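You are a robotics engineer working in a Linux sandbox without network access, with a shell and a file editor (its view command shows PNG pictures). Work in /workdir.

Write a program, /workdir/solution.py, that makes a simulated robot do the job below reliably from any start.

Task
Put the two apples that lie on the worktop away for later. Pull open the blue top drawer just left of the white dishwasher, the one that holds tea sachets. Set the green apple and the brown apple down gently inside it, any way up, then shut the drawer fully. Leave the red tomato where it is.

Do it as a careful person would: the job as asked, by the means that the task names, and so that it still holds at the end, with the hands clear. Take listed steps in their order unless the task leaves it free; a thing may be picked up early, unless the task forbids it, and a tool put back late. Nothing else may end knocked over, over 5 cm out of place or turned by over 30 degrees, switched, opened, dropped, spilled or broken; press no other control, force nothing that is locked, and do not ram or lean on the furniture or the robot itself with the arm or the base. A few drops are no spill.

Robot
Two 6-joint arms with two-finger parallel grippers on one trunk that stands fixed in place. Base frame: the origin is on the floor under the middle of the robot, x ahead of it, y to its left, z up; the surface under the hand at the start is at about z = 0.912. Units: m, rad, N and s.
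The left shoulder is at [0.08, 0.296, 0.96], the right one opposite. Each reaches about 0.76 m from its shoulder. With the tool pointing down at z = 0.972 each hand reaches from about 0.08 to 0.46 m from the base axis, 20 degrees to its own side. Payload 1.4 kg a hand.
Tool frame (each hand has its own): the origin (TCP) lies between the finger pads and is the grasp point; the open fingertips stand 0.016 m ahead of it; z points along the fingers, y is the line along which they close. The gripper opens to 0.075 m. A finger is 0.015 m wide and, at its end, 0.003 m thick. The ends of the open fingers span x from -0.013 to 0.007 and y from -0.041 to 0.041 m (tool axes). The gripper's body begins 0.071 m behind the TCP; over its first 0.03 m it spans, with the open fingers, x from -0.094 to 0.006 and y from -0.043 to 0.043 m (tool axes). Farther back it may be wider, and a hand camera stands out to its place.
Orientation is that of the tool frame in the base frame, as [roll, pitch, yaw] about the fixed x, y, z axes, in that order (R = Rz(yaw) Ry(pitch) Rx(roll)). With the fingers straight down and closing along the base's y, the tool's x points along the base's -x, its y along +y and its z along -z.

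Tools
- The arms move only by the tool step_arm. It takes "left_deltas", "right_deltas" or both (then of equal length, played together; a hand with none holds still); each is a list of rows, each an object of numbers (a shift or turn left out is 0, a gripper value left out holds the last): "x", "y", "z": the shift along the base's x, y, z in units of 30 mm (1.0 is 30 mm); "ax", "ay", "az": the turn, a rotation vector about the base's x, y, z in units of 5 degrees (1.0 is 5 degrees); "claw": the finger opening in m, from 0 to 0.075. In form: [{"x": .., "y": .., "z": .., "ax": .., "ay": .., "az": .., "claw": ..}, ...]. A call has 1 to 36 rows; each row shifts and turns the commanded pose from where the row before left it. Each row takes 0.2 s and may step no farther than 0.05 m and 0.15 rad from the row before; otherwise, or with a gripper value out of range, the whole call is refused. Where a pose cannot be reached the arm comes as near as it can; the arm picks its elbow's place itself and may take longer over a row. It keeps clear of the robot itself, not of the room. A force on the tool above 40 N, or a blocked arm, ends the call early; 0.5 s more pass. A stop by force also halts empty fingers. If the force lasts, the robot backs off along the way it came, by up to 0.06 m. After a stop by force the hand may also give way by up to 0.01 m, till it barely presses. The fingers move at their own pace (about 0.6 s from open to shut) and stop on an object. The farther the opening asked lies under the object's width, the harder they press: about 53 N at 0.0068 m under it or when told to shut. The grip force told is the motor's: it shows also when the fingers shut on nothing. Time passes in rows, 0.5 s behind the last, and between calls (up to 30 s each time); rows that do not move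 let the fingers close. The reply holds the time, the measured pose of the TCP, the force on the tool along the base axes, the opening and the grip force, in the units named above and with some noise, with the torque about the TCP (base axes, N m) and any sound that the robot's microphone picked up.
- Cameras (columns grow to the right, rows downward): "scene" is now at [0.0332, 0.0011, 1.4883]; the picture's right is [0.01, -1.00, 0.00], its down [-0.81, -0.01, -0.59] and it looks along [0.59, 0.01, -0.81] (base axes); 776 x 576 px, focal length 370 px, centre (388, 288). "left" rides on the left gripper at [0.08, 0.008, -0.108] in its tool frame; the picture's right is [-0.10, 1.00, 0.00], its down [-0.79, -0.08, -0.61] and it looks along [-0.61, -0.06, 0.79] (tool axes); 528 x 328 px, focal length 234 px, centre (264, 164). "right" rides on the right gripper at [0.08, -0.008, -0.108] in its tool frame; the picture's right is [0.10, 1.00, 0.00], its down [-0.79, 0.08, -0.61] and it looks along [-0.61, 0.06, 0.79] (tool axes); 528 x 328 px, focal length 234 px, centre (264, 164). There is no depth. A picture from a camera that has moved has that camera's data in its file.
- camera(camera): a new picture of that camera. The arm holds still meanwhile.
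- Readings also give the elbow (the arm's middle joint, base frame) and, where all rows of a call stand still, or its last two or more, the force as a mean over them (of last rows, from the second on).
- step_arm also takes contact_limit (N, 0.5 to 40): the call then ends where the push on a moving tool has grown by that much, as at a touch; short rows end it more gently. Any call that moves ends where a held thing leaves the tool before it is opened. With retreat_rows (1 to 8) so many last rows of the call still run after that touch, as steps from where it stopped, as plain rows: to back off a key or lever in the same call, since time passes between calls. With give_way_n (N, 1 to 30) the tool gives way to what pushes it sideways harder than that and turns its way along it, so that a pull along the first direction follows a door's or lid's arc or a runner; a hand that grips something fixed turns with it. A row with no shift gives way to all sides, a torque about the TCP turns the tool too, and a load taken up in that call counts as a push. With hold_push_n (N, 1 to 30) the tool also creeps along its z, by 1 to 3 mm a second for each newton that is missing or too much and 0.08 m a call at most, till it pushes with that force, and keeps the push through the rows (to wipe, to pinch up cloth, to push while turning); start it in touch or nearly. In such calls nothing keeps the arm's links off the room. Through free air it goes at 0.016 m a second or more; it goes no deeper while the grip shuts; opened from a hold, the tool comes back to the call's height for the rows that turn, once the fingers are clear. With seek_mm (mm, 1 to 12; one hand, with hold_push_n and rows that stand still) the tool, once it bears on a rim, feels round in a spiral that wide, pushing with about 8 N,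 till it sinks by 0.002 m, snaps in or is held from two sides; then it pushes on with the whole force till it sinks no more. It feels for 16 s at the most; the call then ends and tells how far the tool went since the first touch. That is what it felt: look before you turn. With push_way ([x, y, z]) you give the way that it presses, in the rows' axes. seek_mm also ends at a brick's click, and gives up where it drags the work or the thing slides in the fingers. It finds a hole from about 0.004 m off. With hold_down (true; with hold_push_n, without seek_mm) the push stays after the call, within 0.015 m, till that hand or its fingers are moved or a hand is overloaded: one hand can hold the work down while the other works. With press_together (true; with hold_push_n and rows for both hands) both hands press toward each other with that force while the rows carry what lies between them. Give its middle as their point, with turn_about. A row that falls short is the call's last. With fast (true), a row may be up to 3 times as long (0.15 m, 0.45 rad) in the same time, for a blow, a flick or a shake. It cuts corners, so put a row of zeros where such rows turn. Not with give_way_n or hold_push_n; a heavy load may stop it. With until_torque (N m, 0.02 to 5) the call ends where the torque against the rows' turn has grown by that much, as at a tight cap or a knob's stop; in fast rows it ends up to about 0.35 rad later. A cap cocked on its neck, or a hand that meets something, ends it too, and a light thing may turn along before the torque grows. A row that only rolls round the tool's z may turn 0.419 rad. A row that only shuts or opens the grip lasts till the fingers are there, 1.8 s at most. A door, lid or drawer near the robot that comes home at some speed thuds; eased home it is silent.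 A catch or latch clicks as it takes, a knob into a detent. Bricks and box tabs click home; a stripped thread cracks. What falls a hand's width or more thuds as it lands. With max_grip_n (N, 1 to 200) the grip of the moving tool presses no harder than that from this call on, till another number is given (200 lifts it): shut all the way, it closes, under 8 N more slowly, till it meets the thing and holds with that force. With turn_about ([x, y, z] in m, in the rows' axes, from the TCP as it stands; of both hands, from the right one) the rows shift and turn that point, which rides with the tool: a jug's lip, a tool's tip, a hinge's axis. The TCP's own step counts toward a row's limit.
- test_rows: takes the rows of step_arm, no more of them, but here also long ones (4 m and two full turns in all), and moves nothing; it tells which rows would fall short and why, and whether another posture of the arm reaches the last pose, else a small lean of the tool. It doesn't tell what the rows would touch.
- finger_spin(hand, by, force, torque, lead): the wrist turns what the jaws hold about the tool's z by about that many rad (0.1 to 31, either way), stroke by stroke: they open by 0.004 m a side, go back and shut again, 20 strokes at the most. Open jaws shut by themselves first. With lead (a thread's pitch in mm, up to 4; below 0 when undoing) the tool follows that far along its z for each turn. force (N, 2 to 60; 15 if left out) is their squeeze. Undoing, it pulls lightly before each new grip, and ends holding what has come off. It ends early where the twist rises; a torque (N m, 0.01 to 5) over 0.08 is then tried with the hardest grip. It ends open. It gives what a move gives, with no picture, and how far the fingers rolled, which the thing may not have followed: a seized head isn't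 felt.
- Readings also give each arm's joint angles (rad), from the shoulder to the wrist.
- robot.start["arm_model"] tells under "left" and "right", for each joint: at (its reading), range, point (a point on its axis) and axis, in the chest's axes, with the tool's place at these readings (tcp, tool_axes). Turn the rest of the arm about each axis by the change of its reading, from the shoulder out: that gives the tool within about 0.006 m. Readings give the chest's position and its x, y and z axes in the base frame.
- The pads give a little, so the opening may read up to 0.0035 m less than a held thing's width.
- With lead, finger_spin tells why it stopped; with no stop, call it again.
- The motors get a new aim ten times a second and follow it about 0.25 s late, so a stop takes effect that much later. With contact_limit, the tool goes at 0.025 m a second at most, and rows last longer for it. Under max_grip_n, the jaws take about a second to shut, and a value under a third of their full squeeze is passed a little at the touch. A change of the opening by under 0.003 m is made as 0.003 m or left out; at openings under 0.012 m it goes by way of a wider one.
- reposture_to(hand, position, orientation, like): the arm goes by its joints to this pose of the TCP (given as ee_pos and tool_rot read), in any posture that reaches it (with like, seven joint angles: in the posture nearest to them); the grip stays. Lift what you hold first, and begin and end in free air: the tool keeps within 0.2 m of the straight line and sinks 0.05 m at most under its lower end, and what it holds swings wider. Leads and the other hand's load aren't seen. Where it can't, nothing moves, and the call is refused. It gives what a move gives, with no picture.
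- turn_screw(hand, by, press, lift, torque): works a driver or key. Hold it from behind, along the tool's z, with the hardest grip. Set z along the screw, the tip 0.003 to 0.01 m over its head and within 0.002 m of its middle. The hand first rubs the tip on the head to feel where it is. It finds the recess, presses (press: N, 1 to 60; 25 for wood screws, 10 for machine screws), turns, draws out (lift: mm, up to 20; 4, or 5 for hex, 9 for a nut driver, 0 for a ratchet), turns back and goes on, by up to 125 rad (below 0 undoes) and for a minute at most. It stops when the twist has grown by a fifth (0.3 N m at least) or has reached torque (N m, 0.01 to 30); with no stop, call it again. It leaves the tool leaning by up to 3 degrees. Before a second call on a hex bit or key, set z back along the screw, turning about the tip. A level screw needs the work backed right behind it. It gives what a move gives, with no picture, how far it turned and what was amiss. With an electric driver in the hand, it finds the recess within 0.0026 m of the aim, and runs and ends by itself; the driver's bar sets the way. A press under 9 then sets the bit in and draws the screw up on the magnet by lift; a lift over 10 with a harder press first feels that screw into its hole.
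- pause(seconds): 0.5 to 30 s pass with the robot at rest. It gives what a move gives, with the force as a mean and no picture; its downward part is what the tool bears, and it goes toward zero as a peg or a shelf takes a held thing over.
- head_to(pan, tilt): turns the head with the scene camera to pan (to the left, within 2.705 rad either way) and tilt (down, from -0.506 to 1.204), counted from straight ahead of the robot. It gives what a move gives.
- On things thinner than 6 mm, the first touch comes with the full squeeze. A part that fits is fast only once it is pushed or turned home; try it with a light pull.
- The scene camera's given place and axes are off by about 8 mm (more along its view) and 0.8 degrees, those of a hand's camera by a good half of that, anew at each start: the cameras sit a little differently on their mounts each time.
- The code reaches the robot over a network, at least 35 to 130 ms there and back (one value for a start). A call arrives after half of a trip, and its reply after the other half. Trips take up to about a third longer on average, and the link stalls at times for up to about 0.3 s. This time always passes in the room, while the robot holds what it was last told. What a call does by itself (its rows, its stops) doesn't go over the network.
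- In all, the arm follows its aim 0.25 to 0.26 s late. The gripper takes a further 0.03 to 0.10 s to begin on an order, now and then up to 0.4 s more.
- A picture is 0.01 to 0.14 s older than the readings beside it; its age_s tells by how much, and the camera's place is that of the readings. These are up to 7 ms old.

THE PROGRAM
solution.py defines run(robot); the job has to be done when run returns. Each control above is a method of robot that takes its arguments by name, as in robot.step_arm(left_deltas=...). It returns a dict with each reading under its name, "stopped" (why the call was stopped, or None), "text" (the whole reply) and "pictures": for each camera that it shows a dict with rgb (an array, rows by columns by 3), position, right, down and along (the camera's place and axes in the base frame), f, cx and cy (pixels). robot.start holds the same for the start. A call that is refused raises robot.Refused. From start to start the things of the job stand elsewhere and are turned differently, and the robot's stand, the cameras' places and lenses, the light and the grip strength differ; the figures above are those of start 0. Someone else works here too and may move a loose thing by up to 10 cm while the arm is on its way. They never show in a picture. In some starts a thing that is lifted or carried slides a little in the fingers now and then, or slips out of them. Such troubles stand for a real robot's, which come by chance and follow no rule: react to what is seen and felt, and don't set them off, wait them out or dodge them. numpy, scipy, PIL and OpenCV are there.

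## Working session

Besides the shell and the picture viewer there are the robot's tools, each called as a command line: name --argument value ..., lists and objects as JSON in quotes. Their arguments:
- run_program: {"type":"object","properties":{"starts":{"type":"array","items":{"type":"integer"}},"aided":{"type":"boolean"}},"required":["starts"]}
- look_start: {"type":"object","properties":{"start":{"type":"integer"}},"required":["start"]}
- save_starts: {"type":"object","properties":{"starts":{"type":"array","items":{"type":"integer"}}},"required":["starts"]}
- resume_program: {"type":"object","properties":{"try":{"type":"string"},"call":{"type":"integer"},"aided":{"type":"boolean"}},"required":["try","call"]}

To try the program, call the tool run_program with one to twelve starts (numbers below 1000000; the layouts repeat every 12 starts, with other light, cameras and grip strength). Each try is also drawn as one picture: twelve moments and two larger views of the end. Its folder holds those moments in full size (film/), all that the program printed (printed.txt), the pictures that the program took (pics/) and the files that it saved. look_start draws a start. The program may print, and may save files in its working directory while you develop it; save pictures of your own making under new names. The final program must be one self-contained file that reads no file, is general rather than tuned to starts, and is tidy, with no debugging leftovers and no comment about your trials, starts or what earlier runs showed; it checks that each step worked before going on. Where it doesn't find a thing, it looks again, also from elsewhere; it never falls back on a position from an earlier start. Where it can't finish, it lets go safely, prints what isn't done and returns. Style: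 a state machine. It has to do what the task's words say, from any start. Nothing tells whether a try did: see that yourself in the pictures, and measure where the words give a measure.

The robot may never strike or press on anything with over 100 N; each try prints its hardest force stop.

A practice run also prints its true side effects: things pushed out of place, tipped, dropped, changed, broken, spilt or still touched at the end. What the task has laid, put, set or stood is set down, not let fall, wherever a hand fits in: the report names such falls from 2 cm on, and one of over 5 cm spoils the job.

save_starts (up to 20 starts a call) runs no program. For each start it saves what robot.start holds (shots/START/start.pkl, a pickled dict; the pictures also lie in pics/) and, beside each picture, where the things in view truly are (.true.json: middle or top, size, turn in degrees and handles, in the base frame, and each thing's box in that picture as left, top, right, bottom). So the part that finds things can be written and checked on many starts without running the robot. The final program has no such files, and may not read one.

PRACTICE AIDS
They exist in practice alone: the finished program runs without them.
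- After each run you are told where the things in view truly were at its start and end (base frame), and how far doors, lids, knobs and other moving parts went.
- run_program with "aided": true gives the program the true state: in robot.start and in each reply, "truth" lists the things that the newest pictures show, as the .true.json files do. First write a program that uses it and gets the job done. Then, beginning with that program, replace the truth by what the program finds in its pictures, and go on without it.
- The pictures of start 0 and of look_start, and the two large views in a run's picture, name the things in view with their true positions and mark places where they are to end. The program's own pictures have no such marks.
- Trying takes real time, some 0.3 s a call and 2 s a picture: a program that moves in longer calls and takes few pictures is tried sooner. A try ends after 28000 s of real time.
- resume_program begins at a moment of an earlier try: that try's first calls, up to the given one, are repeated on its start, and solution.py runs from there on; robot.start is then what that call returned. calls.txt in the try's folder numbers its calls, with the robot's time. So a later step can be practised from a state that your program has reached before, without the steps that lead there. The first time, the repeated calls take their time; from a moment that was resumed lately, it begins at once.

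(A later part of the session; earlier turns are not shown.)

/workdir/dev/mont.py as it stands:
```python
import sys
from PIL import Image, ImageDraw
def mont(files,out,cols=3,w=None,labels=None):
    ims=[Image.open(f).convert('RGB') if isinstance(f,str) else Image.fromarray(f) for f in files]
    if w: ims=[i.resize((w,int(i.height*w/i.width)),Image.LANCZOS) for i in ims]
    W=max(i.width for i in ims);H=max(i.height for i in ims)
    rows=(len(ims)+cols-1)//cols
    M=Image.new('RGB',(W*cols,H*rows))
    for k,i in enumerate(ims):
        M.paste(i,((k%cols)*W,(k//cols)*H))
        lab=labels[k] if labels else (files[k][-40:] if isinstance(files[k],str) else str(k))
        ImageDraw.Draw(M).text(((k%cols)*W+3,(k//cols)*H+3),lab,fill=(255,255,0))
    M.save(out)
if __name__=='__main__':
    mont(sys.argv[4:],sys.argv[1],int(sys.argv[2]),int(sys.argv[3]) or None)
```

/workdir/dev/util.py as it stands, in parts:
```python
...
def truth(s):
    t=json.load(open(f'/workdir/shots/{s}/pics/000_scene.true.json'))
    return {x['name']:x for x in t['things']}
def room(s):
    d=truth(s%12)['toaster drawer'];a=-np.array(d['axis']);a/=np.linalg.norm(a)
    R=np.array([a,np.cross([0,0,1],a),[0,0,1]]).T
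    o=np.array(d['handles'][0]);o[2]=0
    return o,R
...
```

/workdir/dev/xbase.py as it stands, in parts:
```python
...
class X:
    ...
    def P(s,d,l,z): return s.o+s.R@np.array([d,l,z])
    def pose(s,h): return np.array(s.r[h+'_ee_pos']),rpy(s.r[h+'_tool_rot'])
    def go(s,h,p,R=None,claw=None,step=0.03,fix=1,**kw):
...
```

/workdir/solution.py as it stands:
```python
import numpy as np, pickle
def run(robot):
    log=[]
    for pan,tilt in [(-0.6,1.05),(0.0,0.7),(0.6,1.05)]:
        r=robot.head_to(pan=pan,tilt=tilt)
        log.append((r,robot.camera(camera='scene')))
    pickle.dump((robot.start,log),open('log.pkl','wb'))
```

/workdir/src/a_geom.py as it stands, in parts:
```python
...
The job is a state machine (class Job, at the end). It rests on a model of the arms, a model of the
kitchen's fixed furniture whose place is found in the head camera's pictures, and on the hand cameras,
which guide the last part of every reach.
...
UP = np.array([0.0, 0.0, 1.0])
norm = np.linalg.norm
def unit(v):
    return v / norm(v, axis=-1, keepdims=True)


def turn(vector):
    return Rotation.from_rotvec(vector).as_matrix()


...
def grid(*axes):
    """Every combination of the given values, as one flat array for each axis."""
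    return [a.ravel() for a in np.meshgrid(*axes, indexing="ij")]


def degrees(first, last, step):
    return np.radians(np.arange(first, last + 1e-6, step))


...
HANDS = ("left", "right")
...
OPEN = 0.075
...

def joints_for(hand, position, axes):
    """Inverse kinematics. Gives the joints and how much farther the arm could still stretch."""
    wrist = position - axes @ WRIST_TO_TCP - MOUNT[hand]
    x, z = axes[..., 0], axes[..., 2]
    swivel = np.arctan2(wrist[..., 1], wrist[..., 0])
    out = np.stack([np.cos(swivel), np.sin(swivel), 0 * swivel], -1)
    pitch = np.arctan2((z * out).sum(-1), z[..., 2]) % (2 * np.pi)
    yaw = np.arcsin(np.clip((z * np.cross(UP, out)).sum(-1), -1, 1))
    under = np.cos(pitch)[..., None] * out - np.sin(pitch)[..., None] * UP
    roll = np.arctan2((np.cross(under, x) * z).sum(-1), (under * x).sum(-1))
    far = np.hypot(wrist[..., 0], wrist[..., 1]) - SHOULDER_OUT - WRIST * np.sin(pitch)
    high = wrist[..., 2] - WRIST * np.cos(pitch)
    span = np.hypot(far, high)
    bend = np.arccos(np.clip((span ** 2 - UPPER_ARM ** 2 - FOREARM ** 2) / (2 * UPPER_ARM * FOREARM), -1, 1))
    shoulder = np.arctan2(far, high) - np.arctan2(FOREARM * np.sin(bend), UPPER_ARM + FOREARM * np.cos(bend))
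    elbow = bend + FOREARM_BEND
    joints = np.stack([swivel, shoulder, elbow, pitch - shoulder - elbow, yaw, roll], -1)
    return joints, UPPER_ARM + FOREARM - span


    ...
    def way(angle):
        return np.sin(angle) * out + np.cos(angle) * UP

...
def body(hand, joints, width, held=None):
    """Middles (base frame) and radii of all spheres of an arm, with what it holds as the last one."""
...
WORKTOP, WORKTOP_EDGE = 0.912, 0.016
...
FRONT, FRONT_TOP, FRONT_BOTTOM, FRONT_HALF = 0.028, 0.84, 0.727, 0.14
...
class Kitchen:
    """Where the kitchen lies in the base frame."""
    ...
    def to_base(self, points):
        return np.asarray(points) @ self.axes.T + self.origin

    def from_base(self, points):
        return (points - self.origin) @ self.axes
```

run_program --starts '[24,25,26,29,30,34]'

```text
start 24: the program ran to its end; ended at 5 s after 6 calls; force stops 0; side effects: none; picture: runs/007_start24/film.png
truly, at the start (base frame, m): toaster drawer middle [0.811, -0.109, 0.771], slid to 0.0 (shut 0.0, open 0.34); greening apple middle [0.568, -0.22, 0.94], turned -19.0 degrees; russet apple middle [0.509, -0.315, 0.94], turned 74.0 degrees; dishwasher start button middle [0.229, -0.413, 0.806], slid to -0.0 (shut 0.0, open 0.002); dishwasher cancel button middle [0.275, -0.367, 0.806], slid to -0.0 (shut 0.0, open 0.002); dishwasher quick button middle [0.332, -0.31, 0.806], slid to -0.0 (shut 0.0, open 0.002); dishwasher normal button middle [0.36, -0.282, 0.806], slid to -0.0 (shut 0.0, open 0.002); dishwasher heavy button middle [0.388, -0.254, 0.806], slid to -0.0 (shut 0.0, open 0.002); plum tomato middle [0.626, -0.43, 0.932], turned -134.0 degrees
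truly, at the end (base frame, m): toaster drawer middle [0.811, -0.109, 0.771], slid to 0.0 (shut 0.0, open 0.34); greening apple middle [0.568, -0.22, 0.94], turned -19.0 degrees; russet apple middle [0.509, -0.315, 0.94], turned 74.0 degrees; dishwasher start button middle [0.229, -0.413, 0.806], slid to -0.0 (shut 0.0, open 0.002); dishwasher cancel button middle [0.275, -0.367, 0.806], slid to -0.0 (shut 0.0, open 0.002); dishwasher quick button middle [0.332, -0.31, 0.806], slid to -0.0 (shut 0.0, open 0.002); dishwasher normal button middle [0.36, -0.282, 0.806], slid to -0.0 (shut 0.0, open 0.002); dishwasher heavy button middle [0.388, -0.254, 0.806], slid to -0.0 (shut 0.0, open 0.002); plum tomato middle [0.626, -0.43, 0.932], turned -134.0 degrees
truly, parts that move: toaster drawer slides from 0 (shut) to 340 (open) mm: 0 at the start, 0 to 0 on the way, 0 at the end; dishwasher start button slides from 0 (shut) to 2 (open) mm: -0 at the start, -0 to -0 on the way, -0 at the end; dishwasher cancel button slides from 0 (shut) to 2 (open) mm: -0 at the start, -0 to -0 on the way, -0 at the end; dishwasher quick button slides from 0 (shut) to 2 (open) mm: -0 at the start, -0 to -0 on the way, -0 at the end; dishwasher normal button slides from 0 (shut) to 2 (open) mm: -0 at the start, -0 to -0 on the way, -0 at the end; dishwasher heavy button slides from 0 (shut) to 2 (open) mm: -0 at the start, -0 to -0 on the way, -0 at the end; disposer switch turns from -24 (shut) to 24 (open) degrees: -24 at the start, -24 to -24 on the way, -24 at the end

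start 25: the program ran to its end; ended at 4 s after 6 calls; force stops 0; side effects: none; picture: runs/007_start25/film.png
truly, at the start (base frame, m): toaster drawer middle [0.776, -0.145, 0.771], slid to 0.0 (shut 0.0, open 0.34); greening apple middle [0.457, -0.482, 0.94], turned -49.0 degrees; russet apple middle [0.294, -0.554, 0.94], turned 50.0 degrees; dishwasher cancel button middle [0.24, -0.402, 0.806], slid to -0.0 (shut 0.0, open 0.002); dishwasher start button middle [0.194, -0.448, 0.806], slid to -0.0 (shut 0.0, open 0.002); dishwasher quick button middle [0.296, -0.346, 0.806], slid to -0.0 (shut 0.0, open 0.002); plum tomato middle [0.408, -0.648, 0.932], turned -134.0 degrees; dishwasher normal button middle [0.325, -0.317, 0.806], slid to -0.0 (shut 0.0, open 0.002); dishwasher heavy button middle [0.353, -0.289, 0.806], slid to -0.0 (shut 0.0, open 0.002); disposer switch middle [0.038, -0.626, 0.791], turned to -24.0 degrees (shut -24.0, open 24.0)
truly, at the end (base frame, m): toaster drawer middle [0.776, -0.145, 0.771], slid to 0.0 (shut 0.0, open 0.34); greening apple middle [0.457, -0.482, 0.94], turned -49.0 degrees; russet apple middle [0.294, -0.554, 0.94], turned 50.0 degrees; dishwasher cancel button middle [0.24, -0.402, 0.806], slid to -0.0 (shut 0.0, open 0.002); dishwasher start button middle [0.194, -0.448, 0.806], slid to -0.0 (shut 0.0, open 0.002); dishwasher quick button middle [0.296, -0.346, 0.806], slid to -0.0 (shut 0.0, open 0.002); plum tomato middle [0.408, -0.648, 0.932], turned -134.0 degrees; dishwasher normal button middle [0.325, -0.317, 0.806], slid to -0.0 (shut 0.0, open 0.002); dishwasher heavy button middle [0.353, -0.289, 0.806], slid to -0.0 (shut 0.0, open 0.002)
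truly, parts that move: toaster drawer slides from 0 (shut) to 340 (open) mm: 0 at the start, 0 to 0 on the way, 0 at the end; dishwasher cancel button slides from 0 (shut) to 2 (open) mm: -0 at the start, -0 to -0 on the way, -0 at the end; dishwasher start button slides from 0 (shut) to 2 (open) mm: -0 at the start, -0 to -0 on the way, -0 at the end; dishwasher quick button slides from 0 (shut) to 2 (open) mm: -0 at the start, -0 to -0 on the way, -0 at the end; dishwasher normal button slides from 0 (shut) to 2 (open) mm: -0 at the start, -0 to -0 on the way, -0 at the end; dishwasher heavy button slides from 0 (shut) to 2 (open) mm: -0 at the start, -0 to -0 on the way, -0 at the end; disposer switch turns from -24 (shut) to 24 (open) degrees: -24 at the start, -24 to -24 on the way, -24 at the end

start 26: the program ran to its end; ended at 5 s after 6 calls; force stops 0; side effects: none; picture: runs/007_start26/film.png
truly, at the start (base frame, m): toaster drawer middle [0.882, -0.109, 0.771], slid to 0.0 (shut 0.0, open 0.34); greening apple middle [0.622, -0.177, 0.94], turned 105.0 degrees; russet apple middle [0.573, -0.319, 0.94], turned 90.0 degrees; dishwasher cancel button middle [0.346, -0.367, 0.806], slid to -0.0 (shut 0.0, open 0.002); dishwasher quick button middle [0.402, -0.31, 0.806], slid to -0.0 (shut 0.0, open 0.002); dishwasher start button middle [0.3, -0.413, 0.806], slid to -0.0 (shut 0.0, open 0.002); dishwasher normal button middle [0.431, -0.282, 0.806], slid to -0.0 (shut 0.0, open 0.002); dishwasher heavy button middle [0.459, -0.254, 0.806], slid to -0.0 (shut 0.0, open 0.002); dishwasher door middle [0.425, -0.326, 0.508], turned to 0.0 degrees (shut 0.0, open 88.0); plum tomato middle [0.677, -0.45, 0.932], turned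 -134.0 degrees; pull-out pantry middle [0.591, 0.597, 0.806], slid to 0.0 (shut 0.0, open 0.5)
truly, at the end (base frame, m): toaster drawer middle [0.882, -0.109, 0.771], slid to 0.0 (shut 0.0, open 0.34); greening apple middle [0.622, -0.177, 0.94], turned 105.0 degrees; russet apple middle [0.573, -0.319, 0.94], turned 90.0 degrees; dishwasher cancel button middle [0.346, -0.367, 0.806], slid to -0.0 (shut 0.0, open 0.002); dishwasher quick button middle [0.402, -0.31, 0.806], slid to -0.0 (shut 0.0, open 0.002); dishwasher start button middle [0.3, -0.413, 0.806], slid to -0.0 (shut 0.0, open 0.002); dishwasher normal button middle [0.431, -0.282, 0.806], slid to -0.0 (shut 0.0, open 0.002); dishwasher heavy button middle [0.459, -0.254, 0.806], slid to -0.0 (shut 0.0, open 0.002); dishwasher door middle [0.425, -0.326, 0.508], turned to 0.0 degrees (shut 0.0, open 88.0); pull-out pantry middle [0.591, 0.597, 0.806], slid to 0.0 (shut 0.0, open 0.5)
truly, parts that move: toaster drawer slides from 0 (shut) to 340 (open) mm: 0 at the start, 0 to 0 on the way, 0 at the end; dishwasher cancel button slides from 0 (shut) to 2 (open) mm: -0 at the start, -0 to -0 on the way, -0 at the end; dishwasher quick button slides from 0 (shut) to 2 (open) mm: -0 at the start, -0 to -0 on the way, -0 at the end; dishwasher start button slides from 0 (shut) to 2 (open) mm: -0 at the start, -0 to -0 on the way, -0 at the end; dishwasher normal button slides from 0 (shut) to 2 (open) mm: -0 at the start, -0 to -0 on the way, -0 at the end; dishwasher heavy button slides from 0 (shut) to 2 (open) mm: -0 at the start, -0 to -0 on the way, -0 at the end; dishwasher door turns from 0 (shut) to 88 (open) degrees: 0 at the start, 0 to 0 on the way, 0 at the end; pull-out pantry slides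 from 0 (shut) to 500 (open) mm: 0 at the start, 0 to 0 on the way, 0 at the end

start 29: the program ran to its end; ended at 5 s after 6 calls; force stops 0; side effects: none; picture: runs/007_start29/film.png
truly, at the start (base frame, m): toaster drawer middle [0.601, 0.496, 0.771], slid to 0.0 (shut 0.0, open 0.34); greening apple middle [0.503, 0.087, 0.94], turned 172.0 degrees; russet apple middle [0.571, -0.092, 0.94], turned -89.0 degrees; dishwasher start button middle [0.404, -0.13, 0.806], slid to -0.0 (shut 0.0, open 0.002); dishwasher cancel button middle [0.404, -0.065, 0.806], slid to -0.0 (shut 0.0, open 0.002); dishwasher quick button middle [0.404, 0.015, 0.806], slid to -0.0 (shut 0.0, open 0.002); pull-out pantry middle [-0.105, 0.79, 0.806], slid to 0.0 (shut 0.0, open 0.5); dishwasher normal button middle [0.404, 0.055, 0.806], slid to -0.0 (shut 0.0, open 0.002); dishwasher heavy button middle [0.404, 0.095, 0.806], slid to -0.0 (shut 0.0, open 0.002); microwave door middle [0.556, 0.753, 1.054], turned to 0.0 degrees (shut 0.0, open 95.0)
truly, at the end (base frame, m): toaster drawer middle [0.601, 0.496, 0.771], slid to 0.0 (shut 0.0, open 0.34); greening apple middle [0.503, 0.087, 0.94], turned 172.0 degrees; russet apple middle [0.571, -0.092, 0.94], turned -89.0 degrees; disposer switch middle [0.42, -0.366, 0.791], turned to -24.0 degrees (shut -24.0, open 24.0); dishwasher start button middle [0.404, -0.13, 0.806], slid to -0.0 (shut 0.0, open 0.002); dishwasher cancel button middle [0.404, -0.065, 0.806], slid to -0.0 (shut 0.0, open 0.002); dishwasher quick button middle [0.404, 0.015, 0.806], slid to -0.0 (shut 0.0, open 0.002); pull-out pantry middle [-0.105, 0.79, 0.806], slid to 0.0 (shut 0.0, open 0.5); dishwasher normal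 button middle [0.404, 0.055, 0.806], slid to -0.0 (shut 0.0, open 0.002); dishwasher heavy button middle [0.404, 0.095, 0.806], slid to -0.0 (shut 0.0, open 0.002); microwave door middle [0.556, 0.753, 1.054], turned to 0.0 degrees (shut 0.0, open 95.0)
truly, parts that move: toaster drawer slides from 0 (shut) to 340 (open) mm: 0 at the start, 0 to 0 on the way, 0 at the end; dishwasher start button slides from 0 (shut) to 2 (open) mm: -0 at the start, -0 to -0 on the way, -0 at the end; dishwasher cancel button slides from 0 (shut) to 2 (open) mm: -0 at the start, -0 to -0 on the way, -0 at the end; dishwasher quick button slides from 0 (shut) to 2 (open) mm: -0 at the start, -0 to -0 on the way, -0 at the end; pull-out pantry slides from 0 (shut) to 500 (open) mm: 0 at the start, 0 to 0 on the way, 0 at the end; dishwasher normal button slides from 0 (shut) to 2 (open) mm: -0 at the start, -0 to -0 on the way, -0 at the end; dishwasher heavy button slides from 0 (shut) to 2 (open) mm: -0 at the start, -0 to -0 on the way, -0 at the end; microwave door turns from 0 (shut) to 95 (open) degrees: 0 at the start, 0 to 0 on the way, 0 at the end

start 30: the program ran to its end; ended at 5 s after 6 calls; force stops 0; side effects: none; picture: runs/007_start30/film.png
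truly, at the start (base frame, m): toaster drawer middle [0.847, -0.145, 0.771], slid to 0.0 (shut 0.0, open 0.34); greening apple middle [0.404, -0.402, 0.94], turned 61.0 degrees; russet apple middle [0.401, -0.551, 0.94], turned 123.0 degrees; dishwasher quick button middle [0.367, -0.346, 0.806], slid to -0.0 (shut 0.0, open 0.002); dishwasher normal button middle [0.395, -0.317, 0.806], slid to -0.0 (shut 0.0, open 0.002); dishwasher cancel button middle [0.31, -0.402, 0.806], slid to -0.0 (shut 0.0, open 0.002); dishwasher heavy button middle [0.424, -0.289, 0.806], slid to -0.0 (shut 0.0, open 0.002); dishwasher start button middle [0.264, -0.448, 0.806], slid to -0.0 (shut 0.0, open 0.002); pull-out pantry middle [0.555, 0.562, 0.806], slid to -0.0 (shut 0.0, open 0.5); dishwasher door middle [0.39, -0.362, 0.508], turned to 0.0 degrees (shut 0.0, open 88.0); disposer switch middle [0.109, -0.626, 0.791], turned to -24.0 degrees (shut -24.0, open 24.0)
truly, at the end (base frame, m): toaster drawer middle [0.847, -0.145, 0.771], slid to 0.0 (shut 0.0, open 0.34); greening apple middle [0.404, -0.402, 0.94], turned 61.0 degrees; dishwasher quick button middle [0.367, -0.346, 0.806], slid to -0.0 (shut 0.0, open 0.002); dishwasher normal button middle [0.395, -0.317, 0.806], slid to -0.0 (shut 0.0, open 0.002); dishwasher cancel button middle [0.31, -0.402, 0.806], slid to -0.0 (shut 0.0, open 0.002); dishwasher heavy button middle [0.424, -0.289, 0.806], slid to -0.0 (shut 0.0, open 0.002); dishwasher start button middle [0.264, -0.448, 0.806], slid to -0.0 (shut 0.0, open 0.002); pull-out pantry middle [0.555, 0.562, 0.806], slid to -0.0 (shut 0.0, open 0.5); dishwasher door middle [0.39, -0.362, 0.508], turned to 0.0 degrees (shut 0.0, open 88.0)
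truly, parts that move: toaster drawer slides from 0 (shut) to 340 (open) mm: 0 at the start, 0 to 0 on the way, 0 at the end; dishwasher quick button slides from 0 (shut) to 2 (open) mm: -0 at the start, -0 to -0 on the way, -0 at the end; dishwasher normal button slides from 0 (shut) to 2 (open) mm: -0 at the start, -0 to -0 on the way, -0 at the end; dishwasher cancel button slides from 0 (shut) to 2 (open) mm: -0 at the start, -0 to -0 on the way, -0 at the end; dishwasher heavy button slides from 0 (shut) to 2 (open) mm: -0 at the start, -0 to -0 on the way, -0 at the end; dishwasher start button slides from 0 (shut) to 2 (open) mm: -0 at the start, -0 to -0 on the way, -0 at the end; pull-out pantry slides from 0 (shut) to 500 (open) mm: -0 at the start, -0 to -0 on the way, -0 at the end; dishwasher door turns from 0 (shut) to 88 (open) degrees: 0 at the start, 0 to 0 on the way, 0 at the end

start 34: the program ran to its end; ended at 5 s after 6 calls; force stops 0; side effects: none; picture: runs/007_start34/film.png
truly, at the start (base frame, m): toaster drawer middle [0.601, 0.496, 0.771], slid to 0.0 (shut 0.0, open 0.34); greening apple middle [0.495, 0.224, 0.94], turned 105.0 degrees; russet apple middle [0.602, 0.026, 0.94], turned 14.0 degrees; disposer switch middle [0.42, -0.366, 0.791], turned to -24.0 degrees (shut -24.0, open 24.0); dishwasher start button middle [0.404, -0.13, 0.806], slid to -0.0 (shut 0.0, open 0.002); dishwasher cancel button middle [0.404, -0.065, 0.806], slid to -0.0 (shut 0.0, open 0.002); dishwasher quick button middle [0.404, 0.015, 0.806], slid to -0.0 (shut 0.0, open 0.002); pull-out pantry middle [-0.105, 0.79, 0.806], slid to 0.0 (shut 0.0, open 0.5); dishwasher normal button middle [0.404, 0.055, 0.806],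 slid to -0.0 (shut 0.0, open 0.002); dishwasher heavy button middle [0.404, 0.095, 0.806], slid to -0.0 (shut 0.0, open 0.002); microwave door middle [0.556, 0.753, 1.054], turned to 0.0 degrees (shut 0.0, open 95.0)
truly, at the end (base frame, m): toaster drawer middle [0.601, 0.496, 0.771], slid to 0.0 (shut 0.0, open 0.34); greening apple middle [0.495, 0.224, 0.94], turned 105.0 degrees; russet apple middle [0.602, 0.026, 0.94], turned 14.0 degrees; disposer switch middle [0.42, -0.366, 0.791], turned to -24.0 degrees (shut -24.0, open 24.0); dishwasher start button middle [0.404, -0.13, 0.806], slid to -0.0 (shut 0.0, open 0.002); dishwasher cancel button middle [0.404, -0.065, 0.806], slid to -0.0 (shut 0.0, open 0.002); dishwasher quick button middle [0.404, 0.015, 0.806], slid to -0.0 (shut 0.0, open 0.002); pull-out pantry middle [-0.105, 0.79, 0.806], slid to 0.0 (shut 0.0, open 0.5); dishwasher normal button middle [0.404, 0.055, 0.806], slid to -0.0 (shut 0.0, open 0.002); dishwasher heavy button middle [0.404, 0.095, 0.806], slid to -0.0 (shut 0.0, open 0.002); microwave door middle [0.556, 0.753, 1.054], turned to 0.0 degrees (shut 0.0, open 95.0)
truly, parts that move: toaster drawer slides from 0 (shut) to 340 (open) mm: 0 at the start, 0 to 0 on the way, 0 at the end; disposer switch turns from -24 (shut) to 24 (open) degrees: -24 at the start, -24 to -24 on the way, -24 at the end; dishwasher start button slides from 0 (shut) to 2 (open) mm: -0 at the start, -0 to -0 on the way, -0 at the end; dishwasher cancel button slides from 0 (shut) to 2 (open) mm: -0 at the start, -0 to -0 on the way, -0 at the end; dishwasher quick button slides from 0 (shut) to 2 (open) mm: -0 at the start, -0 to -0 on the way, -0 at the end; pull-out pantry slides from 0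 (shut) to 500 (open) mm: 0 at the start, 0 to 0 on the way, 0 at the end; dishwasher normal button slides from 0 (shut) to 2 (open) mm: -0 at the start, -0 to -0 on the way, -0 at the end; dishwasher heavy button slides from 0 (shut) to 2 (open) mm: -0 at the start, -0 to -0 on the way, -0 at the end
```

```bash
cd /workdir
cat > src/b_vision.py <<'E'


# ------------------------------------------------------------------------------------------ pictures

class Picture:
    """A camera picture with the place and axes (columns: right, down, along) it was taken from."""

    def __init__(self, shot):
        self.rgb = cv2.GaussianBlur(np.asarray(shot["rgb"], np.float32), (0, 0), 0.8)
        self.position = np.array(shot["position"], float)
        self.axes = Rotation.from_matrix(np.array([shot["right"], shot["down"], shot["along"]]).T).as_matrix()
        self.focal, self.centre = shot["f"], np.array([shot["cx"], shot["cy"]]) - 0.5
        self.size = np.array(self.rgb.shape[1::-1])
        self.screen = (np.zeros((0, 3)), np.zeros(0))

    def pose(self, error=None):
        """The camera's place and axes, with a mounting error (shift and turn in its own axes) allowed for."""
        if error is None:
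            return self.position, self.axes
        return self.position + self.axes @ error[:3], self.axes @ turn(error[3:6])

    def remount(self, error):
        self.position, self.axes = self.pose(error)

    def project(self, points, error=None):
        position, axes = self.pose(error)
        local = (points - position) @ axes
        return self.centre + self.focal * local[..., :2] / np.maximum(local[..., 2:], 1e-3)

    def ray(self, pixels):
        flat = (pixels - self.centre) / self.focal
        return unit(np.concatenate([flat, np.ones(flat.shape[:-1] + (1,))], -1) @ self.axes.T)

    def inside(self, pixels, border=2):
        return ((pixels >= border) & (pixels < self.size - 1 - border)).all(-1)

    def shows(self, points):
        """Which points lie in the picture and are not screened by the robot's arms."""
        middles, radii = self.screen
        ways, far = unit(points - self.position), norm(points - self.position, axis=-1, keepdims=True)
        along = ways @ (middles - self.position).T
        across = ((middles - self.position) ** 2).sum(-1) - along ** 2
        screened = ((across < (radii + 0.008) ** 2) & (along > 0) & (along < far)).any(-1)
        return self.inside(self.project(points)) & ~screened

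    def warmth(self):
        """About -0.5 on blue paint, 0.1 on grey and white, 0.5 on wood."""
        red, blue = self.rgb[..., 0], self.rgb[..., 2]
        return (red - blue) / (red + blue + 12)

    def brightness(self):
        return np.log(self.rgb.mean(-1) + 8)


def sample(image, pixels):
    if image.ndim == 3:
        return np.stack([sample(image[..., k], pixels) for k in range(image.shape[2])], -1)
    return map_coordinates(image, [pixels[..., 1], pixels[..., 0]], order=1, mode="nearest")


def line(first, last, count):
    return np.linspace(np.array(first, float), np.array(last, float), count)


def steepest(image, pixels, normals, reach):
    """Where the image rises most along each normal, within `reach` pixels, and by how much."""
    steps = np.arange(-reach, reach + 0.01, 0.25)
    spots = pixels[:, None] + steps[:, None] * normals[:, None]
    along = normals[:, None, ::-1] * [1, -1]
    rise = sum(sample(image, spots + normals[:, None] * 1.5 + along * k)
               - sample(image, spots - normals[:, None] * 1.5 + along * k) for k in (-2, 0, 2)) / 3
    best = rise.argmax(1)
    inner = (best > 0) & (best < len(steps) - 1)
    return pixels + steps[best, None] * normals, rise.max(1) * inner


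# ------------------------------------------------------------------------------- finding the kitchen

# Patches of even colour (from, to, kind), for the rough search.
PATCHES = (
    ((0.024, -0.75, WORKTOP), (0.024, 0.3, WORKTOP), "wood"),
    ((0.016, -0.75, 0.895), (0.016, 0.3, 0.895), "wood"),
    ((0.07, -0.75, WORKTOP), (0.07, 0.2, WORKTOP), "pale"),
    ((0.53, -0.75, WORKTOP), (0.2, 0.0, WORKTOP), "pale"),
    ((0.02, -0.22, 0.82), (0.02, -0.22, 0.3), "pale"),
    ((0.02, -0.74, 0.82), (0.02, -0.74, 0.3), "pale"),
    ((0.02, -0.22, 0.82), (0.02, -0.74, 0.82), "pale"),
    ((FRONT, -0.11, 0.8), (FRONT, -0.11, 0.3), "blue"),
    ((FRONT, -0.11, 0.8), (FRONT, 0.35, 0.8), "blue"),
    ((FRONT, -0.86, 0.65), (FRONT, -0.86, 0.3), "blue"),
    ((-0.4, 0.045, 0.6), (-0.4, 0.045, 1.3), "blue"),
    ((0.6, -0.43, 0.95), (0.6, -0.25, 0.95), "wood"),
)

# Straight edges: from, to, a way across the edge, and what rises that way. The kitchen's, then the robot's.
KITCHEN_EDGES = (
    ((0.033, -0.74, WORKTOP), (0.033, -0.2, WORKTOP), (-1, 0, 0), "warmth"),
    ((0.033, -0.2, WORKTOP), (0.033, 0.3, WORKTOP), (-1, 0, 0), "warmth"),
    ((0.016, -0.72, 0.874), (0.016, -0.24, 0.874), (0, 0, 1), "warmth"),
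    ((0.02, -0.183, 0.2), (0.02, -0.183, 0.72), (0, 1, 0), "warmth"),
    ((0.045, -0.138, 0.35), (0.045, -0.138, 0.82), (0, -1, 0), "warmth"),
    ((0.6, -0.44, WORKTOP), (0.6, -0.28, WORKTOP), (1, 0, 0), "warmth"),
    ((0.6, -0.76, WORKTOP), (0.6, -0.48, WORKTOP), (-1, 0, 0), "brightness"),
    ((0.6, -0.46, 0.925), (0.6, -0.46, 1.0), (0, 1, 0), "warmth"),
    ((-0.365, 0.045, 0.7), (-0.365, 0.045, 1.4), (1, 0, 0), "warmth"),
    ((0.3, -0.4, 1.25), (0.3, 0.3, 1.25), (0, 0, -1), "warmth"),
)
ROBOT_EDGES = (
    ((0.157, -0.38, 0.873), (0.157, 0.0, 0.873), (1, 0, 0), "warmth"),
    ((0.157, -0.38, 0.873), (0.157, 0.0, 0.873), (1, 0, 0), "brightness"),
    ((0.157, 0.0, 0.873), (0.157, 0.38, 0.873), (1, 0, 0), "brightness"),
    ((-0.06, -0.42, 0.873), (0.14, -0.42, 0.873), (0, -1, 0), "brightness"),
    ((-0.06, 0.42, 0.873), (0.14, 0.42, 0.873), (0, 1, 0), "brightness"),
)
MOUNTING_SPREAD = np.array([0.005, 0.005, 0.008, 0.009, 0.009, 0.009])


def rough_kitchen(pictures):
    """Tries every heading and place of the kitchen and keeps the one whose colours fit best."""
    headings = degrees(-180, 179, 2.5)
    best = None
    maps = []
    for picture in pictures:
        warmth = cv2.blur(picture.warmth(), (5, 5))
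        bright = picture.brightness() - np.median(picture.brightness())
        wood, blue = np.clip((warmth - 0.22) / 0.15, 0, 1), np.clip((-0.12 - warmth) / 0.15, 0, 1)
        pale = (1 - wood) * (1 - blue) * np.clip((bright + 0.3) / 0.3, 0, 1)
        maps.append({"wood": wood - 0.3, "blue": blue - 0.3, "pale": pale - 0.3})
    for stage in range(2):
        if best is None:
            tries = np.stack(grid(headings[abs(headings) < 2], np.arange(0.25, 0.75, 0.025),
                                  np.arange(-0.7, 0.9, 0.05)), -1)
        else:
            tries = best + np.stack(grid(degrees(-4, 4, 1), np.arange(-0.04, 0.041, 0.008),
                                         np.arange(-0.08, 0.081, 0.01)), -1)
        cos, sin = np.cos(tries[:, :1]), np.sin(tries[:, :1])
        score = np.zeros(len(tries))
        for first, last, kind in PATCHES:
            d, l, z = line(first, last, 7).T
            d, l = d + tries[:, 1:2], l + tries[:, 2:3]
            points = np.stack([cos * d - sin * l, sin * d + cos * l, z + 0 * d], -1)
            for picture, kinds in zip(pictures, maps):
                pixels = picture.project(points)
                seen = picture.inside(pixels)
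                column, row = (pixels * seen[..., None]).astype(int).transpose(2, 0, 1)
                score += (kinds[kind][row, column] * seen).sum(1)
        best = tries[score.argmax()]
    return Kitchen(*(turn(best[0] * UP)[:2, :2] @ best[1:]), best[0])


def edge_points(kitchen):
    """For each known edge: points on it in the base frame, the way across it, and what rises that way."""
    for first, last, across, rising in KITCHEN_EDGES:
        yield kitchen.to_base(line(first, last, 14)), kitchen.axes @ across, rising
    for first, last, across, rising in ROBOT_EDGES:
        yield line(first, last, 14), np.array(across, float), rising


def edge_normals(picture, points, across, error=None):
    """Pixels of points along a straight edge, and the unit normals that point to the side of `across`."""
    pixels = picture.project(points, error)
    normals = unit(picture.project(points + 0.001 * unit(points[-1] - points[0]), error) - pixels + 1e-9)
    normals = normals[:, ::-1] * [1, -1]
    side = ((picture.project(points + 0.001 * across, error) - pixels) * normals).sum(-1, keepdims=True)
    return pixels, normals * np.sign(side)


def find_kitchen(pictures):
    """Fits the kitchen's place and the head camera's mounting error to the edges in the pictures.

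    Returns the kitchen, the error and the share of the visible edge points that agree with the fit."""
    rough = rough_kitchen(pictures)
    guess = np.array([0, 0, 0, 0, 0, 0, rough.origin[0], rough.origin[1], rough.heading])
    images = [{"warmth": p.warmth(), "brightness": 0.5 * p.brightness()} for p in pictures]
    for reach in (14, 8, 4, 3):
        matches, visible = [], 0
        for index, (points, across, rising) in enumerate(edge_points(Kitchen(*guess[6:]))):
            for picture, image in zip(pictures, images):
                pixels, normals = edge_normals(picture, points, across, guess)
                found, rise = steepest(image[rising], pixels, normals, reach)
                shown = picture.shows(points) & picture.inside(pixels, 5)
                good = shown & (rise > 0.08)
                visible += shown.sum() * (index < len(KITCHEN_EDGES))
                matches.append((index, picture, good, found[good], normals[good]))

        def misfit(values):
            edges = [points for points, _, _ in edge_points(Kitchen(*values[6:]))]
            return [((picture.project(edges[index][good], values) - found) * normals).sum(-1)
                    for index, picture, good, found, normals in matches]

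        def cost(values):
            off = np.concatenate(misfit(values)) / (reach / 5)
            return np.concatenate([np.sign(off) * np.sqrt(np.log1p(off ** 2)), 2 * values[:6] / MOUNTING_SPREAD])

        guess = least_squares(cost, guess, x_scale=0.01, max_nfev=25).x
    agreeing = sum((abs(off) < 1.5).sum() for off, match in zip(misfit(guess), matches) if match[0] < len(KITCHEN_EDGES))
    return Kitchen(*guess[6:]), guess[:6], agreeing / max(visible, 150)
E
cat > dev/build.sh <<'E'
#!/bin/bash
cd /workdir; cat src/[a-e]_*.py > dev/sol.py
E
chmod +x dev/build.sh; dev/build.sh; cd dev; cat > tk.py <<'E'
from sol import *
from util import room,truth,pickle,mont,loadpic
import time,glob,sys
np.set_printoptions(precision=4,suppress=True,linewidth=170)
def K(s):
    o,R=room(s);return Kitchen(o[0],o[1],np.arctan2(R[1,0],R[0,0]))
def pose(r,h): return np.array(r[h+'_ee_pos']),Rotation.from_euler('xyz',r[h+'_tool_rot']).as_matrix()
def mk(r,shot):
    p=Picture(shot);b=[body(h,joints_for(h,*pose(r,h))[0],OPEN) for h in HANDS]
    p.screen=(np.vstack([x[0] for x in b]),np.concatenate([x[1] for x in b]));return p
def sets():
    for s in (24,25,26,29,30,34):
        st,L=pickle.load(open(f'../runs/007_start{s}/log.pkl','rb'))
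        yield s,[mk(st,st['pictures']['scene'])]+[mk(r,c['pictures']['scene']) for r,c in L]
    for s in range(20):
        st=pickle.load(open(f'../shots/{s}/start.pkl','rb'));yield s,[mk(st,st['pictures']['scene'])]
def draw(p,k,err):
    im=cv2.resize((255*(p.rgb/255)**0.7).astype('u1'),None,fx=1,fy=1)
    for pts,a,r in edge_points(k):
        for u,s in zip(p.project(pts,err),p.shows(pts)):
            if s: cv2.circle(im,tuple(np.round(u).astype(int)),1,(255,0,255),-1)
    return im
if __name__=='__main__':
  for s,P in sets():
    t=time.time();r=rough_kitchen(P);t1=time.time();k,err,sh=find_kitchen(P);T=K(s)
    print(s,'rough',T.from_base(r.origin)[:2],round(np.degrees(r.heading-T.heading),1),'fine',T.from_base(k.origin)[:2],round(np.degrees(k.heading-T.heading),2),'err',(err[:3]*1000).round(),np.degrees(err[3:]).round(2),round(sh,2),round(t1-t,1),round(time.time()-t1,1))
    if s==29: mont([draw(p,k,err) for p in P[1:]],'m1.png',3,620)
E
python3 tk.py
```

```text
24 rough [-0.0134 -0.0364] 0.0 fine [-0.0006  0.0018] 0.26 err [ 4.  1. -9.] [ 0.53 -0.43 -0.24] 0.81 2.2 3.4
25 rough [-0.008  -0.0248] 1.5 fine [0.0007 0.0005] -0.57 err [-4.  7.  2.] [0.4  0.33 0.81] 0.81 2.2 3.4
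26 rough [-0.0136 -0.0366] 0.0 fine [-0.0058 -0.0028] -0.06 err [-2. -1. -4.] [ 0.86 -0.56  0.29] 0.85 2.2 3.6
29 rough [-0.0212  0.0077] -1.0 fine [-0.0044 -0.0018] -0.08 err [-1. -4. 18.] [ 0.99 -0.21 -0.44] 0.75 2.3 3.2
30 rough [-0.0088  0.0194] -0.5 fine [-0.0019 -0.0012] -0.27 err [1. 9. 0.] [ 0.44 -0.07 -0.43] 0.9 2.4 4.1
34 rough [0.0118 0.0071] -1.0 fine [-0.0035 -0.0014] -0.07 err [ 0.  5. -2.] [-0.76 -0.47 -0.28] 0.91 2.5 3.8
0 rough [ 0.0116 -0.0364] 0.0 fine [ 0.0012 -0.0136] 0.13 err [-0. 10. 11.] [-0.23 -0.35  0.34] 0.67 0.7 1.2
1 rough [0.0111 0.0017] 1.0 fine [-0.0055 -0.0043] -0.11 err [ -1.  11. -11.] [ 0.01 -0.3   0.23] 0.62 0.7 1.3
2 rough [-0.0136 -0.0266] 0.0 fine [-0.0006  0.0086] -1.21 err [  1.   5. -10.] [ 0.89 -0.46 -0.57] 0.69 0.7 1.2
3 rough [ 0.0109 -0.0262] 0.0 fine [-0.0016 -0.0028] -0.4 err [-2. 11.  4.] [-0.03 -0.8  -0.1 ] 0.73 0.7 1.3
4 rough [-0.0014 -0.0402] -0.5 fine [ 0.0026 -0.0103] -0.14 err [ 3.  6. -5.] [ 0.36 -0.31 -0.34] 0.77 0.7 1.0
5 rough [-0.014  0.014] 0.0 fine [-0.0007  0.0019] -0.57 err [2. 6. 6.] [0.46 0.12 0.17] 0.65 0.7 1.4
6 rough [-0.0213  0.0155] -1.0 fine [-0.0054 -0.0029] -0.31 err [  3.   6. -13.] [ 0.86  0.07 -0.49] 0.67 0.7 1.1
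7 rough [0.0096 0.0321] -1.5 fine [-0.0032 -0.0053] -0.26 err [ 2.  9. -0.] [ 0.12 -0.04 -0.01] 0.67 0.7 1.2
8 rough [-0.0014 -0.0402] -0.5 fine [-0.0079 -0.0046] 0.19 err [2. 9. 5.] [ 0.33 -0.77 -0.4 ] 0.73 0.8 1.3
9 rough [-0.0088  0.0074] 0.5 fine [-0.0009 -0.0077] -0.29 err [1. 5. 8.] [ 0.84 -0.19  0.3 ] 0.65 0.7 1.3
10 rough [0.012  0.0171] -1.0 fine [0.0002 0.0027] -0.74 err [-2.  9.  8.] [-0.08  0.06 -0.03] 0.6 0.7 1.2
11 rough [-0.0059 -0.0088] 1.0 fine [-0.0041 -0.0053] 0.1 err [ 2. 10. -4.] [ 0.18  0.79 -0.19] 0.68 0.7 1.2
12 rough [ 0.0066 -0.0403] -0.5 fine [ 0.0051 -0.0174] -0.01 err [1. 7. 3.] [0.53 0.06 0.14] 0.63 0.8 1.2
13 rough [-0.0012  0.    ] -0.5 fine [-0.0017  0.0025] -0.6 err [-3.  6.  8.] [0.24 0.12 0.06] 0.63 0.8 1.3
14 rough [-0.0216 -0.0166] 0.0 fine [-0.0113  0.004 ] -0.21 err [1. 5. 2.] [ 0.71 -0.1  -0.03] 0.74 0.7 1.1
15 rough [-0.014   0.0113] 1.0 fine [-0.0039  0.0059] -0.65 err [  2.   6. -10.] [0.14 0.47 0.53] 0.71 0.7 1.1
16 rough [-0.0006 -0.0248] 1.5 fine [-0.002  -0.0119] 0.32 err [ 5. 12. -3.] [0.29 0.59 0.36] 0.6 0.7 1.4
17 rough [0.0133 0.0203] -2.0 fine [-0.0033  0.0029] -0.31 err [ 1. 13.  1.] [-0.18 -0.1  -1.09] 0.69 0.7 1.3
18 rough [0.0088 0.0224] -2.5 fine [-0.0059 -0.0047] -0.26 err [9. 7. 6.] [-0.61  0.36 -0.46] 0.67 0.7 1.1
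19 rough [-0.0054  0.0136] 0.0 fine [-0.0045 -0.0035] -0.12 err [ 0.  1. -2.] [ 0.54 -0.5   0.12] 0.76 0.7 1.2
```

View /workdir/dev/m1.png

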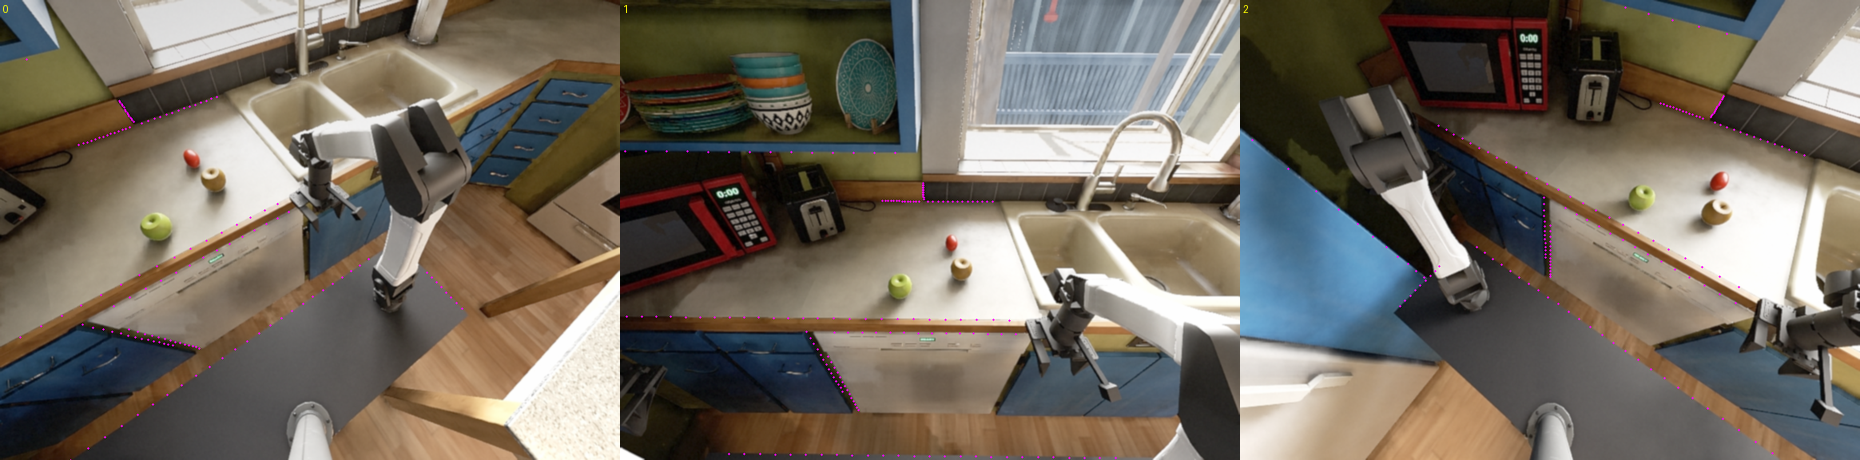

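```bash
cd /workdir/dev; python3 - <<'E'
import re
s=open('../src/b_vision.py').read()
a=s.index('ROBOT_EDGES = (');b=s.index('MOUNTING_SPREAD')
s=s[:a]+'''ROBOT_EDGES = (
    ((0.157, -0.38, 0.873), (0.157, 0.38, 0.873), (1, 0, 0), "brightness"),
    ((-0.075, -0.4, 0.873), (-0.075, -0.12, 0.873), (-1, 0, 0), "warmth"),
    ((-0.075, 0.12, 0.873), (-0.075, 0.4, 0.873), (-1, 0, 0), "brightness"),
    ((-0.06, -0.42, 0.873), (0.14, -0.42, 0.873), (0, -1, 0), "brightness"),
    ((-0.06, 0.42, 0.873), (0.14, 0.42, 0.873), (0, 1, 0), "brightness"),
)
'''+s[b:]
open('../src/b_vision.py','w').write(s)
E
./build.sh; cat > fitedges.py <<'E'
from tk import *
import sol
S=list(sets());E=[list(e) for e in KITCHEN_EDGES+ROBOT_EDGES];nk=len(KITCHEN_EDGES)
errs=[find_kitchen(P)[1] for s,P in S];KK=[K(s) for s,P in S]
anch=[]
for s,P in S:
    a=[(t['centre'],np.array([t['box'][0]+t['box'][2],t['box'][1]+t['box'][3]])/2-0.5) for k,t in truth(s).items() if 'box' in t and 'button' in k] if s<20 else []
    anch.append((np.array([x[0] for x in a]).reshape(-1,3),np.array([x[1] for x in a]).reshape(-1,2)))
off=np.zeros((len(E),3));sig=np.full((len(E),3),0.008);sig[9]=0.03;sig[[0,1,5,6],2]=0.0005
def pts(i,k,off): 
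    p=line(E[i][0],E[i][1],14)+off[i];return k.to_base(p) if i<nk else p
IM=[[{"warmth": p.warmth(), "brightness": 0.5 * p.brightness()} for p in P] for s,P in S]
errs=np.array(errs)
for reach in (8,5,3,3):
    M=[];stat=np.zeros((len(E),2))
    for j,(s,P) in enumerate(S):
        m=[]
        for i,e in enumerate(E):
            for p,im in zip(P,IM[j]):
                X=pts(i,KK[j],off);px,n=edge_normals(p,X,KK[j].axes@e[2] if i<nk else np.array(e[2],float),errs[j])
                f,r=steepest(im[e[3]],px,n,reach);sh=p.shows(X)&p.inside(px,5);g=sh&(r>0.08);stat[i]+=sh.sum(),(g&(abs(((f-px)*n).sum(1))<1)).sum()
                if g.any(): m.append((i,p,g,f[g],n[g]))
        M.append(m)
    def res(j,e,off):
        r=[((p.project(pts(i,KK[j],off)[g],e)-f)*n).sum(-1) for i,p,g,f,n in M[j]]
        return np.concatenate(r+[3*(S[j][1][0].project(anch[j][0],e)-anch[j][1]).ravel()])
    for it in range(4):
        N=off.size+errs.size;H=np.diag(np.r_[1/sig.ravel()**2,np.tile(1/MOUNTING_SPREAD**2,len(S))]);g=H@np.r_[off.ravel(),errs.ravel()]
        for j in range(len(S)):
            r=res(j,errs[j],off);w=1/(1+(r/(reach/4))**2)/1.5**2;J=np.zeros((len(r),N))
            for k in range(6): e=errs[j].copy();e[k]+=1e-5;J[:,off.size+6*j+k]=(res(j,e,off)-r)/1e-5
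            idx=np.concatenate([np.full(g_.sum(),i) for i,p,g_,f,n in M[j]])
            for k in range(3):
                o=off.copy();o[:,k]+=1e-5;J[np.arange(len(idx)),idx*3+k]=((res(j,errs[j],o)-r)/1e-5)[:len(idx)]
            H+=J.T@(J*w[:,None]);g+=J.T@(w*r)
        dx=-np.linalg.solve(H,g);off+=dx[:off.size].reshape(-1,3);errs+=dx[off.size:].reshape(-1,6)
for i,e in enumerate(E): print('    (%s, %s, %s, "%s"),'%(tuple(map(float,(np.array(e[0])+off[i]).round(4))),tuple(map(float,(np.array(e[1])+off[i]).round(4))),e[2],e[3]),'#',stat[i])
print(errs.mean(0),errs.std(0))
E
time python3 fitedges.py
```

```text
    ((0.0318, -0.74, 0.9121), (0.0318, -0.2, 0.9121), (-1, 0, 0), "warmth"), # [480. 419.]
    ((0.0317, -0.2, 0.912), (0.0317, 0.3, 0.912), (-1, 0, 0), "warmth"), # [591. 591.]
    ((0.0182, -0.72, 0.874), (0.0182, -0.24, 0.874), (0, 0, 1), "warmth"), # [498. 491.]
    ((0.0256, -0.1774, 0.2), (0.0256, -0.1774, 0.72), (0, 1, 0), "warmth"), # [616. 613.]
    ((0.0377, -0.1401, 0.35), (0.0377, -0.1401, 0.82), (0, -1, 0), "warmth"), # [616. 568.]
    ((0.5948, -0.44, 0.912), (0.5948, -0.28, 0.912), (1, 0, 0), "warmth"), # [560. 560.]
    ((0.6009, -0.76, 0.912), (0.6009, -0.48, 0.912), (-1, 0, 0), "brightness"), # [402. 402.]
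    ((0.5994, -0.4648, 0.9251), (0.5994, -0.4648, 1.0001), (0, 1, 0), "warmth"), # [559. 539.]
    ((-0.362, 0.041, 0.7), (-0.362, 0.041, 1.4), (1, 0, 0), "warmth"), # [225. 172.]
    ((0.2844, -0.3998, 1.2575), (0.2844, 0.3002, 1.2575), (0, 0, -1), "warmth"), # [326. 235.]
    ((0.1618, -0.38, 0.8626), (0.1618, 0.38, 0.8626), (1, 0, 0), "brightness"), # [530. 487.]
    ((-0.0761, -0.4, 0.8696), (-0.0761, -0.12, 0.8696), (-1, 0, 0), "warmth"), # [211. 195.]
    ((-0.0766, 0.12, 0.8697), (-0.0766, 0.4, 0.8697), (-1, 0, 0), "brightness"), # [148. 148.]
    ((-0.06, -0.4223, 0.8744), (0.14, -0.4223, 0.8744), (0, -1, 0), "brightness"), # [164.  31.]
    ((-0.06, 0.4233, 0.8722), (0.14, 0.4233, 0.8722), (0, 1, 0), "brightness"), # [101.  87.]
[ 0.0003  0.0003 -0.0016  0.0006 -0.0025 -0.0004] [0.0041 0.0041 0.0074 0.0087 0.0075 0.0074]
real	0m58.131s
user	1m0.478s
sys	0m1.719s
```

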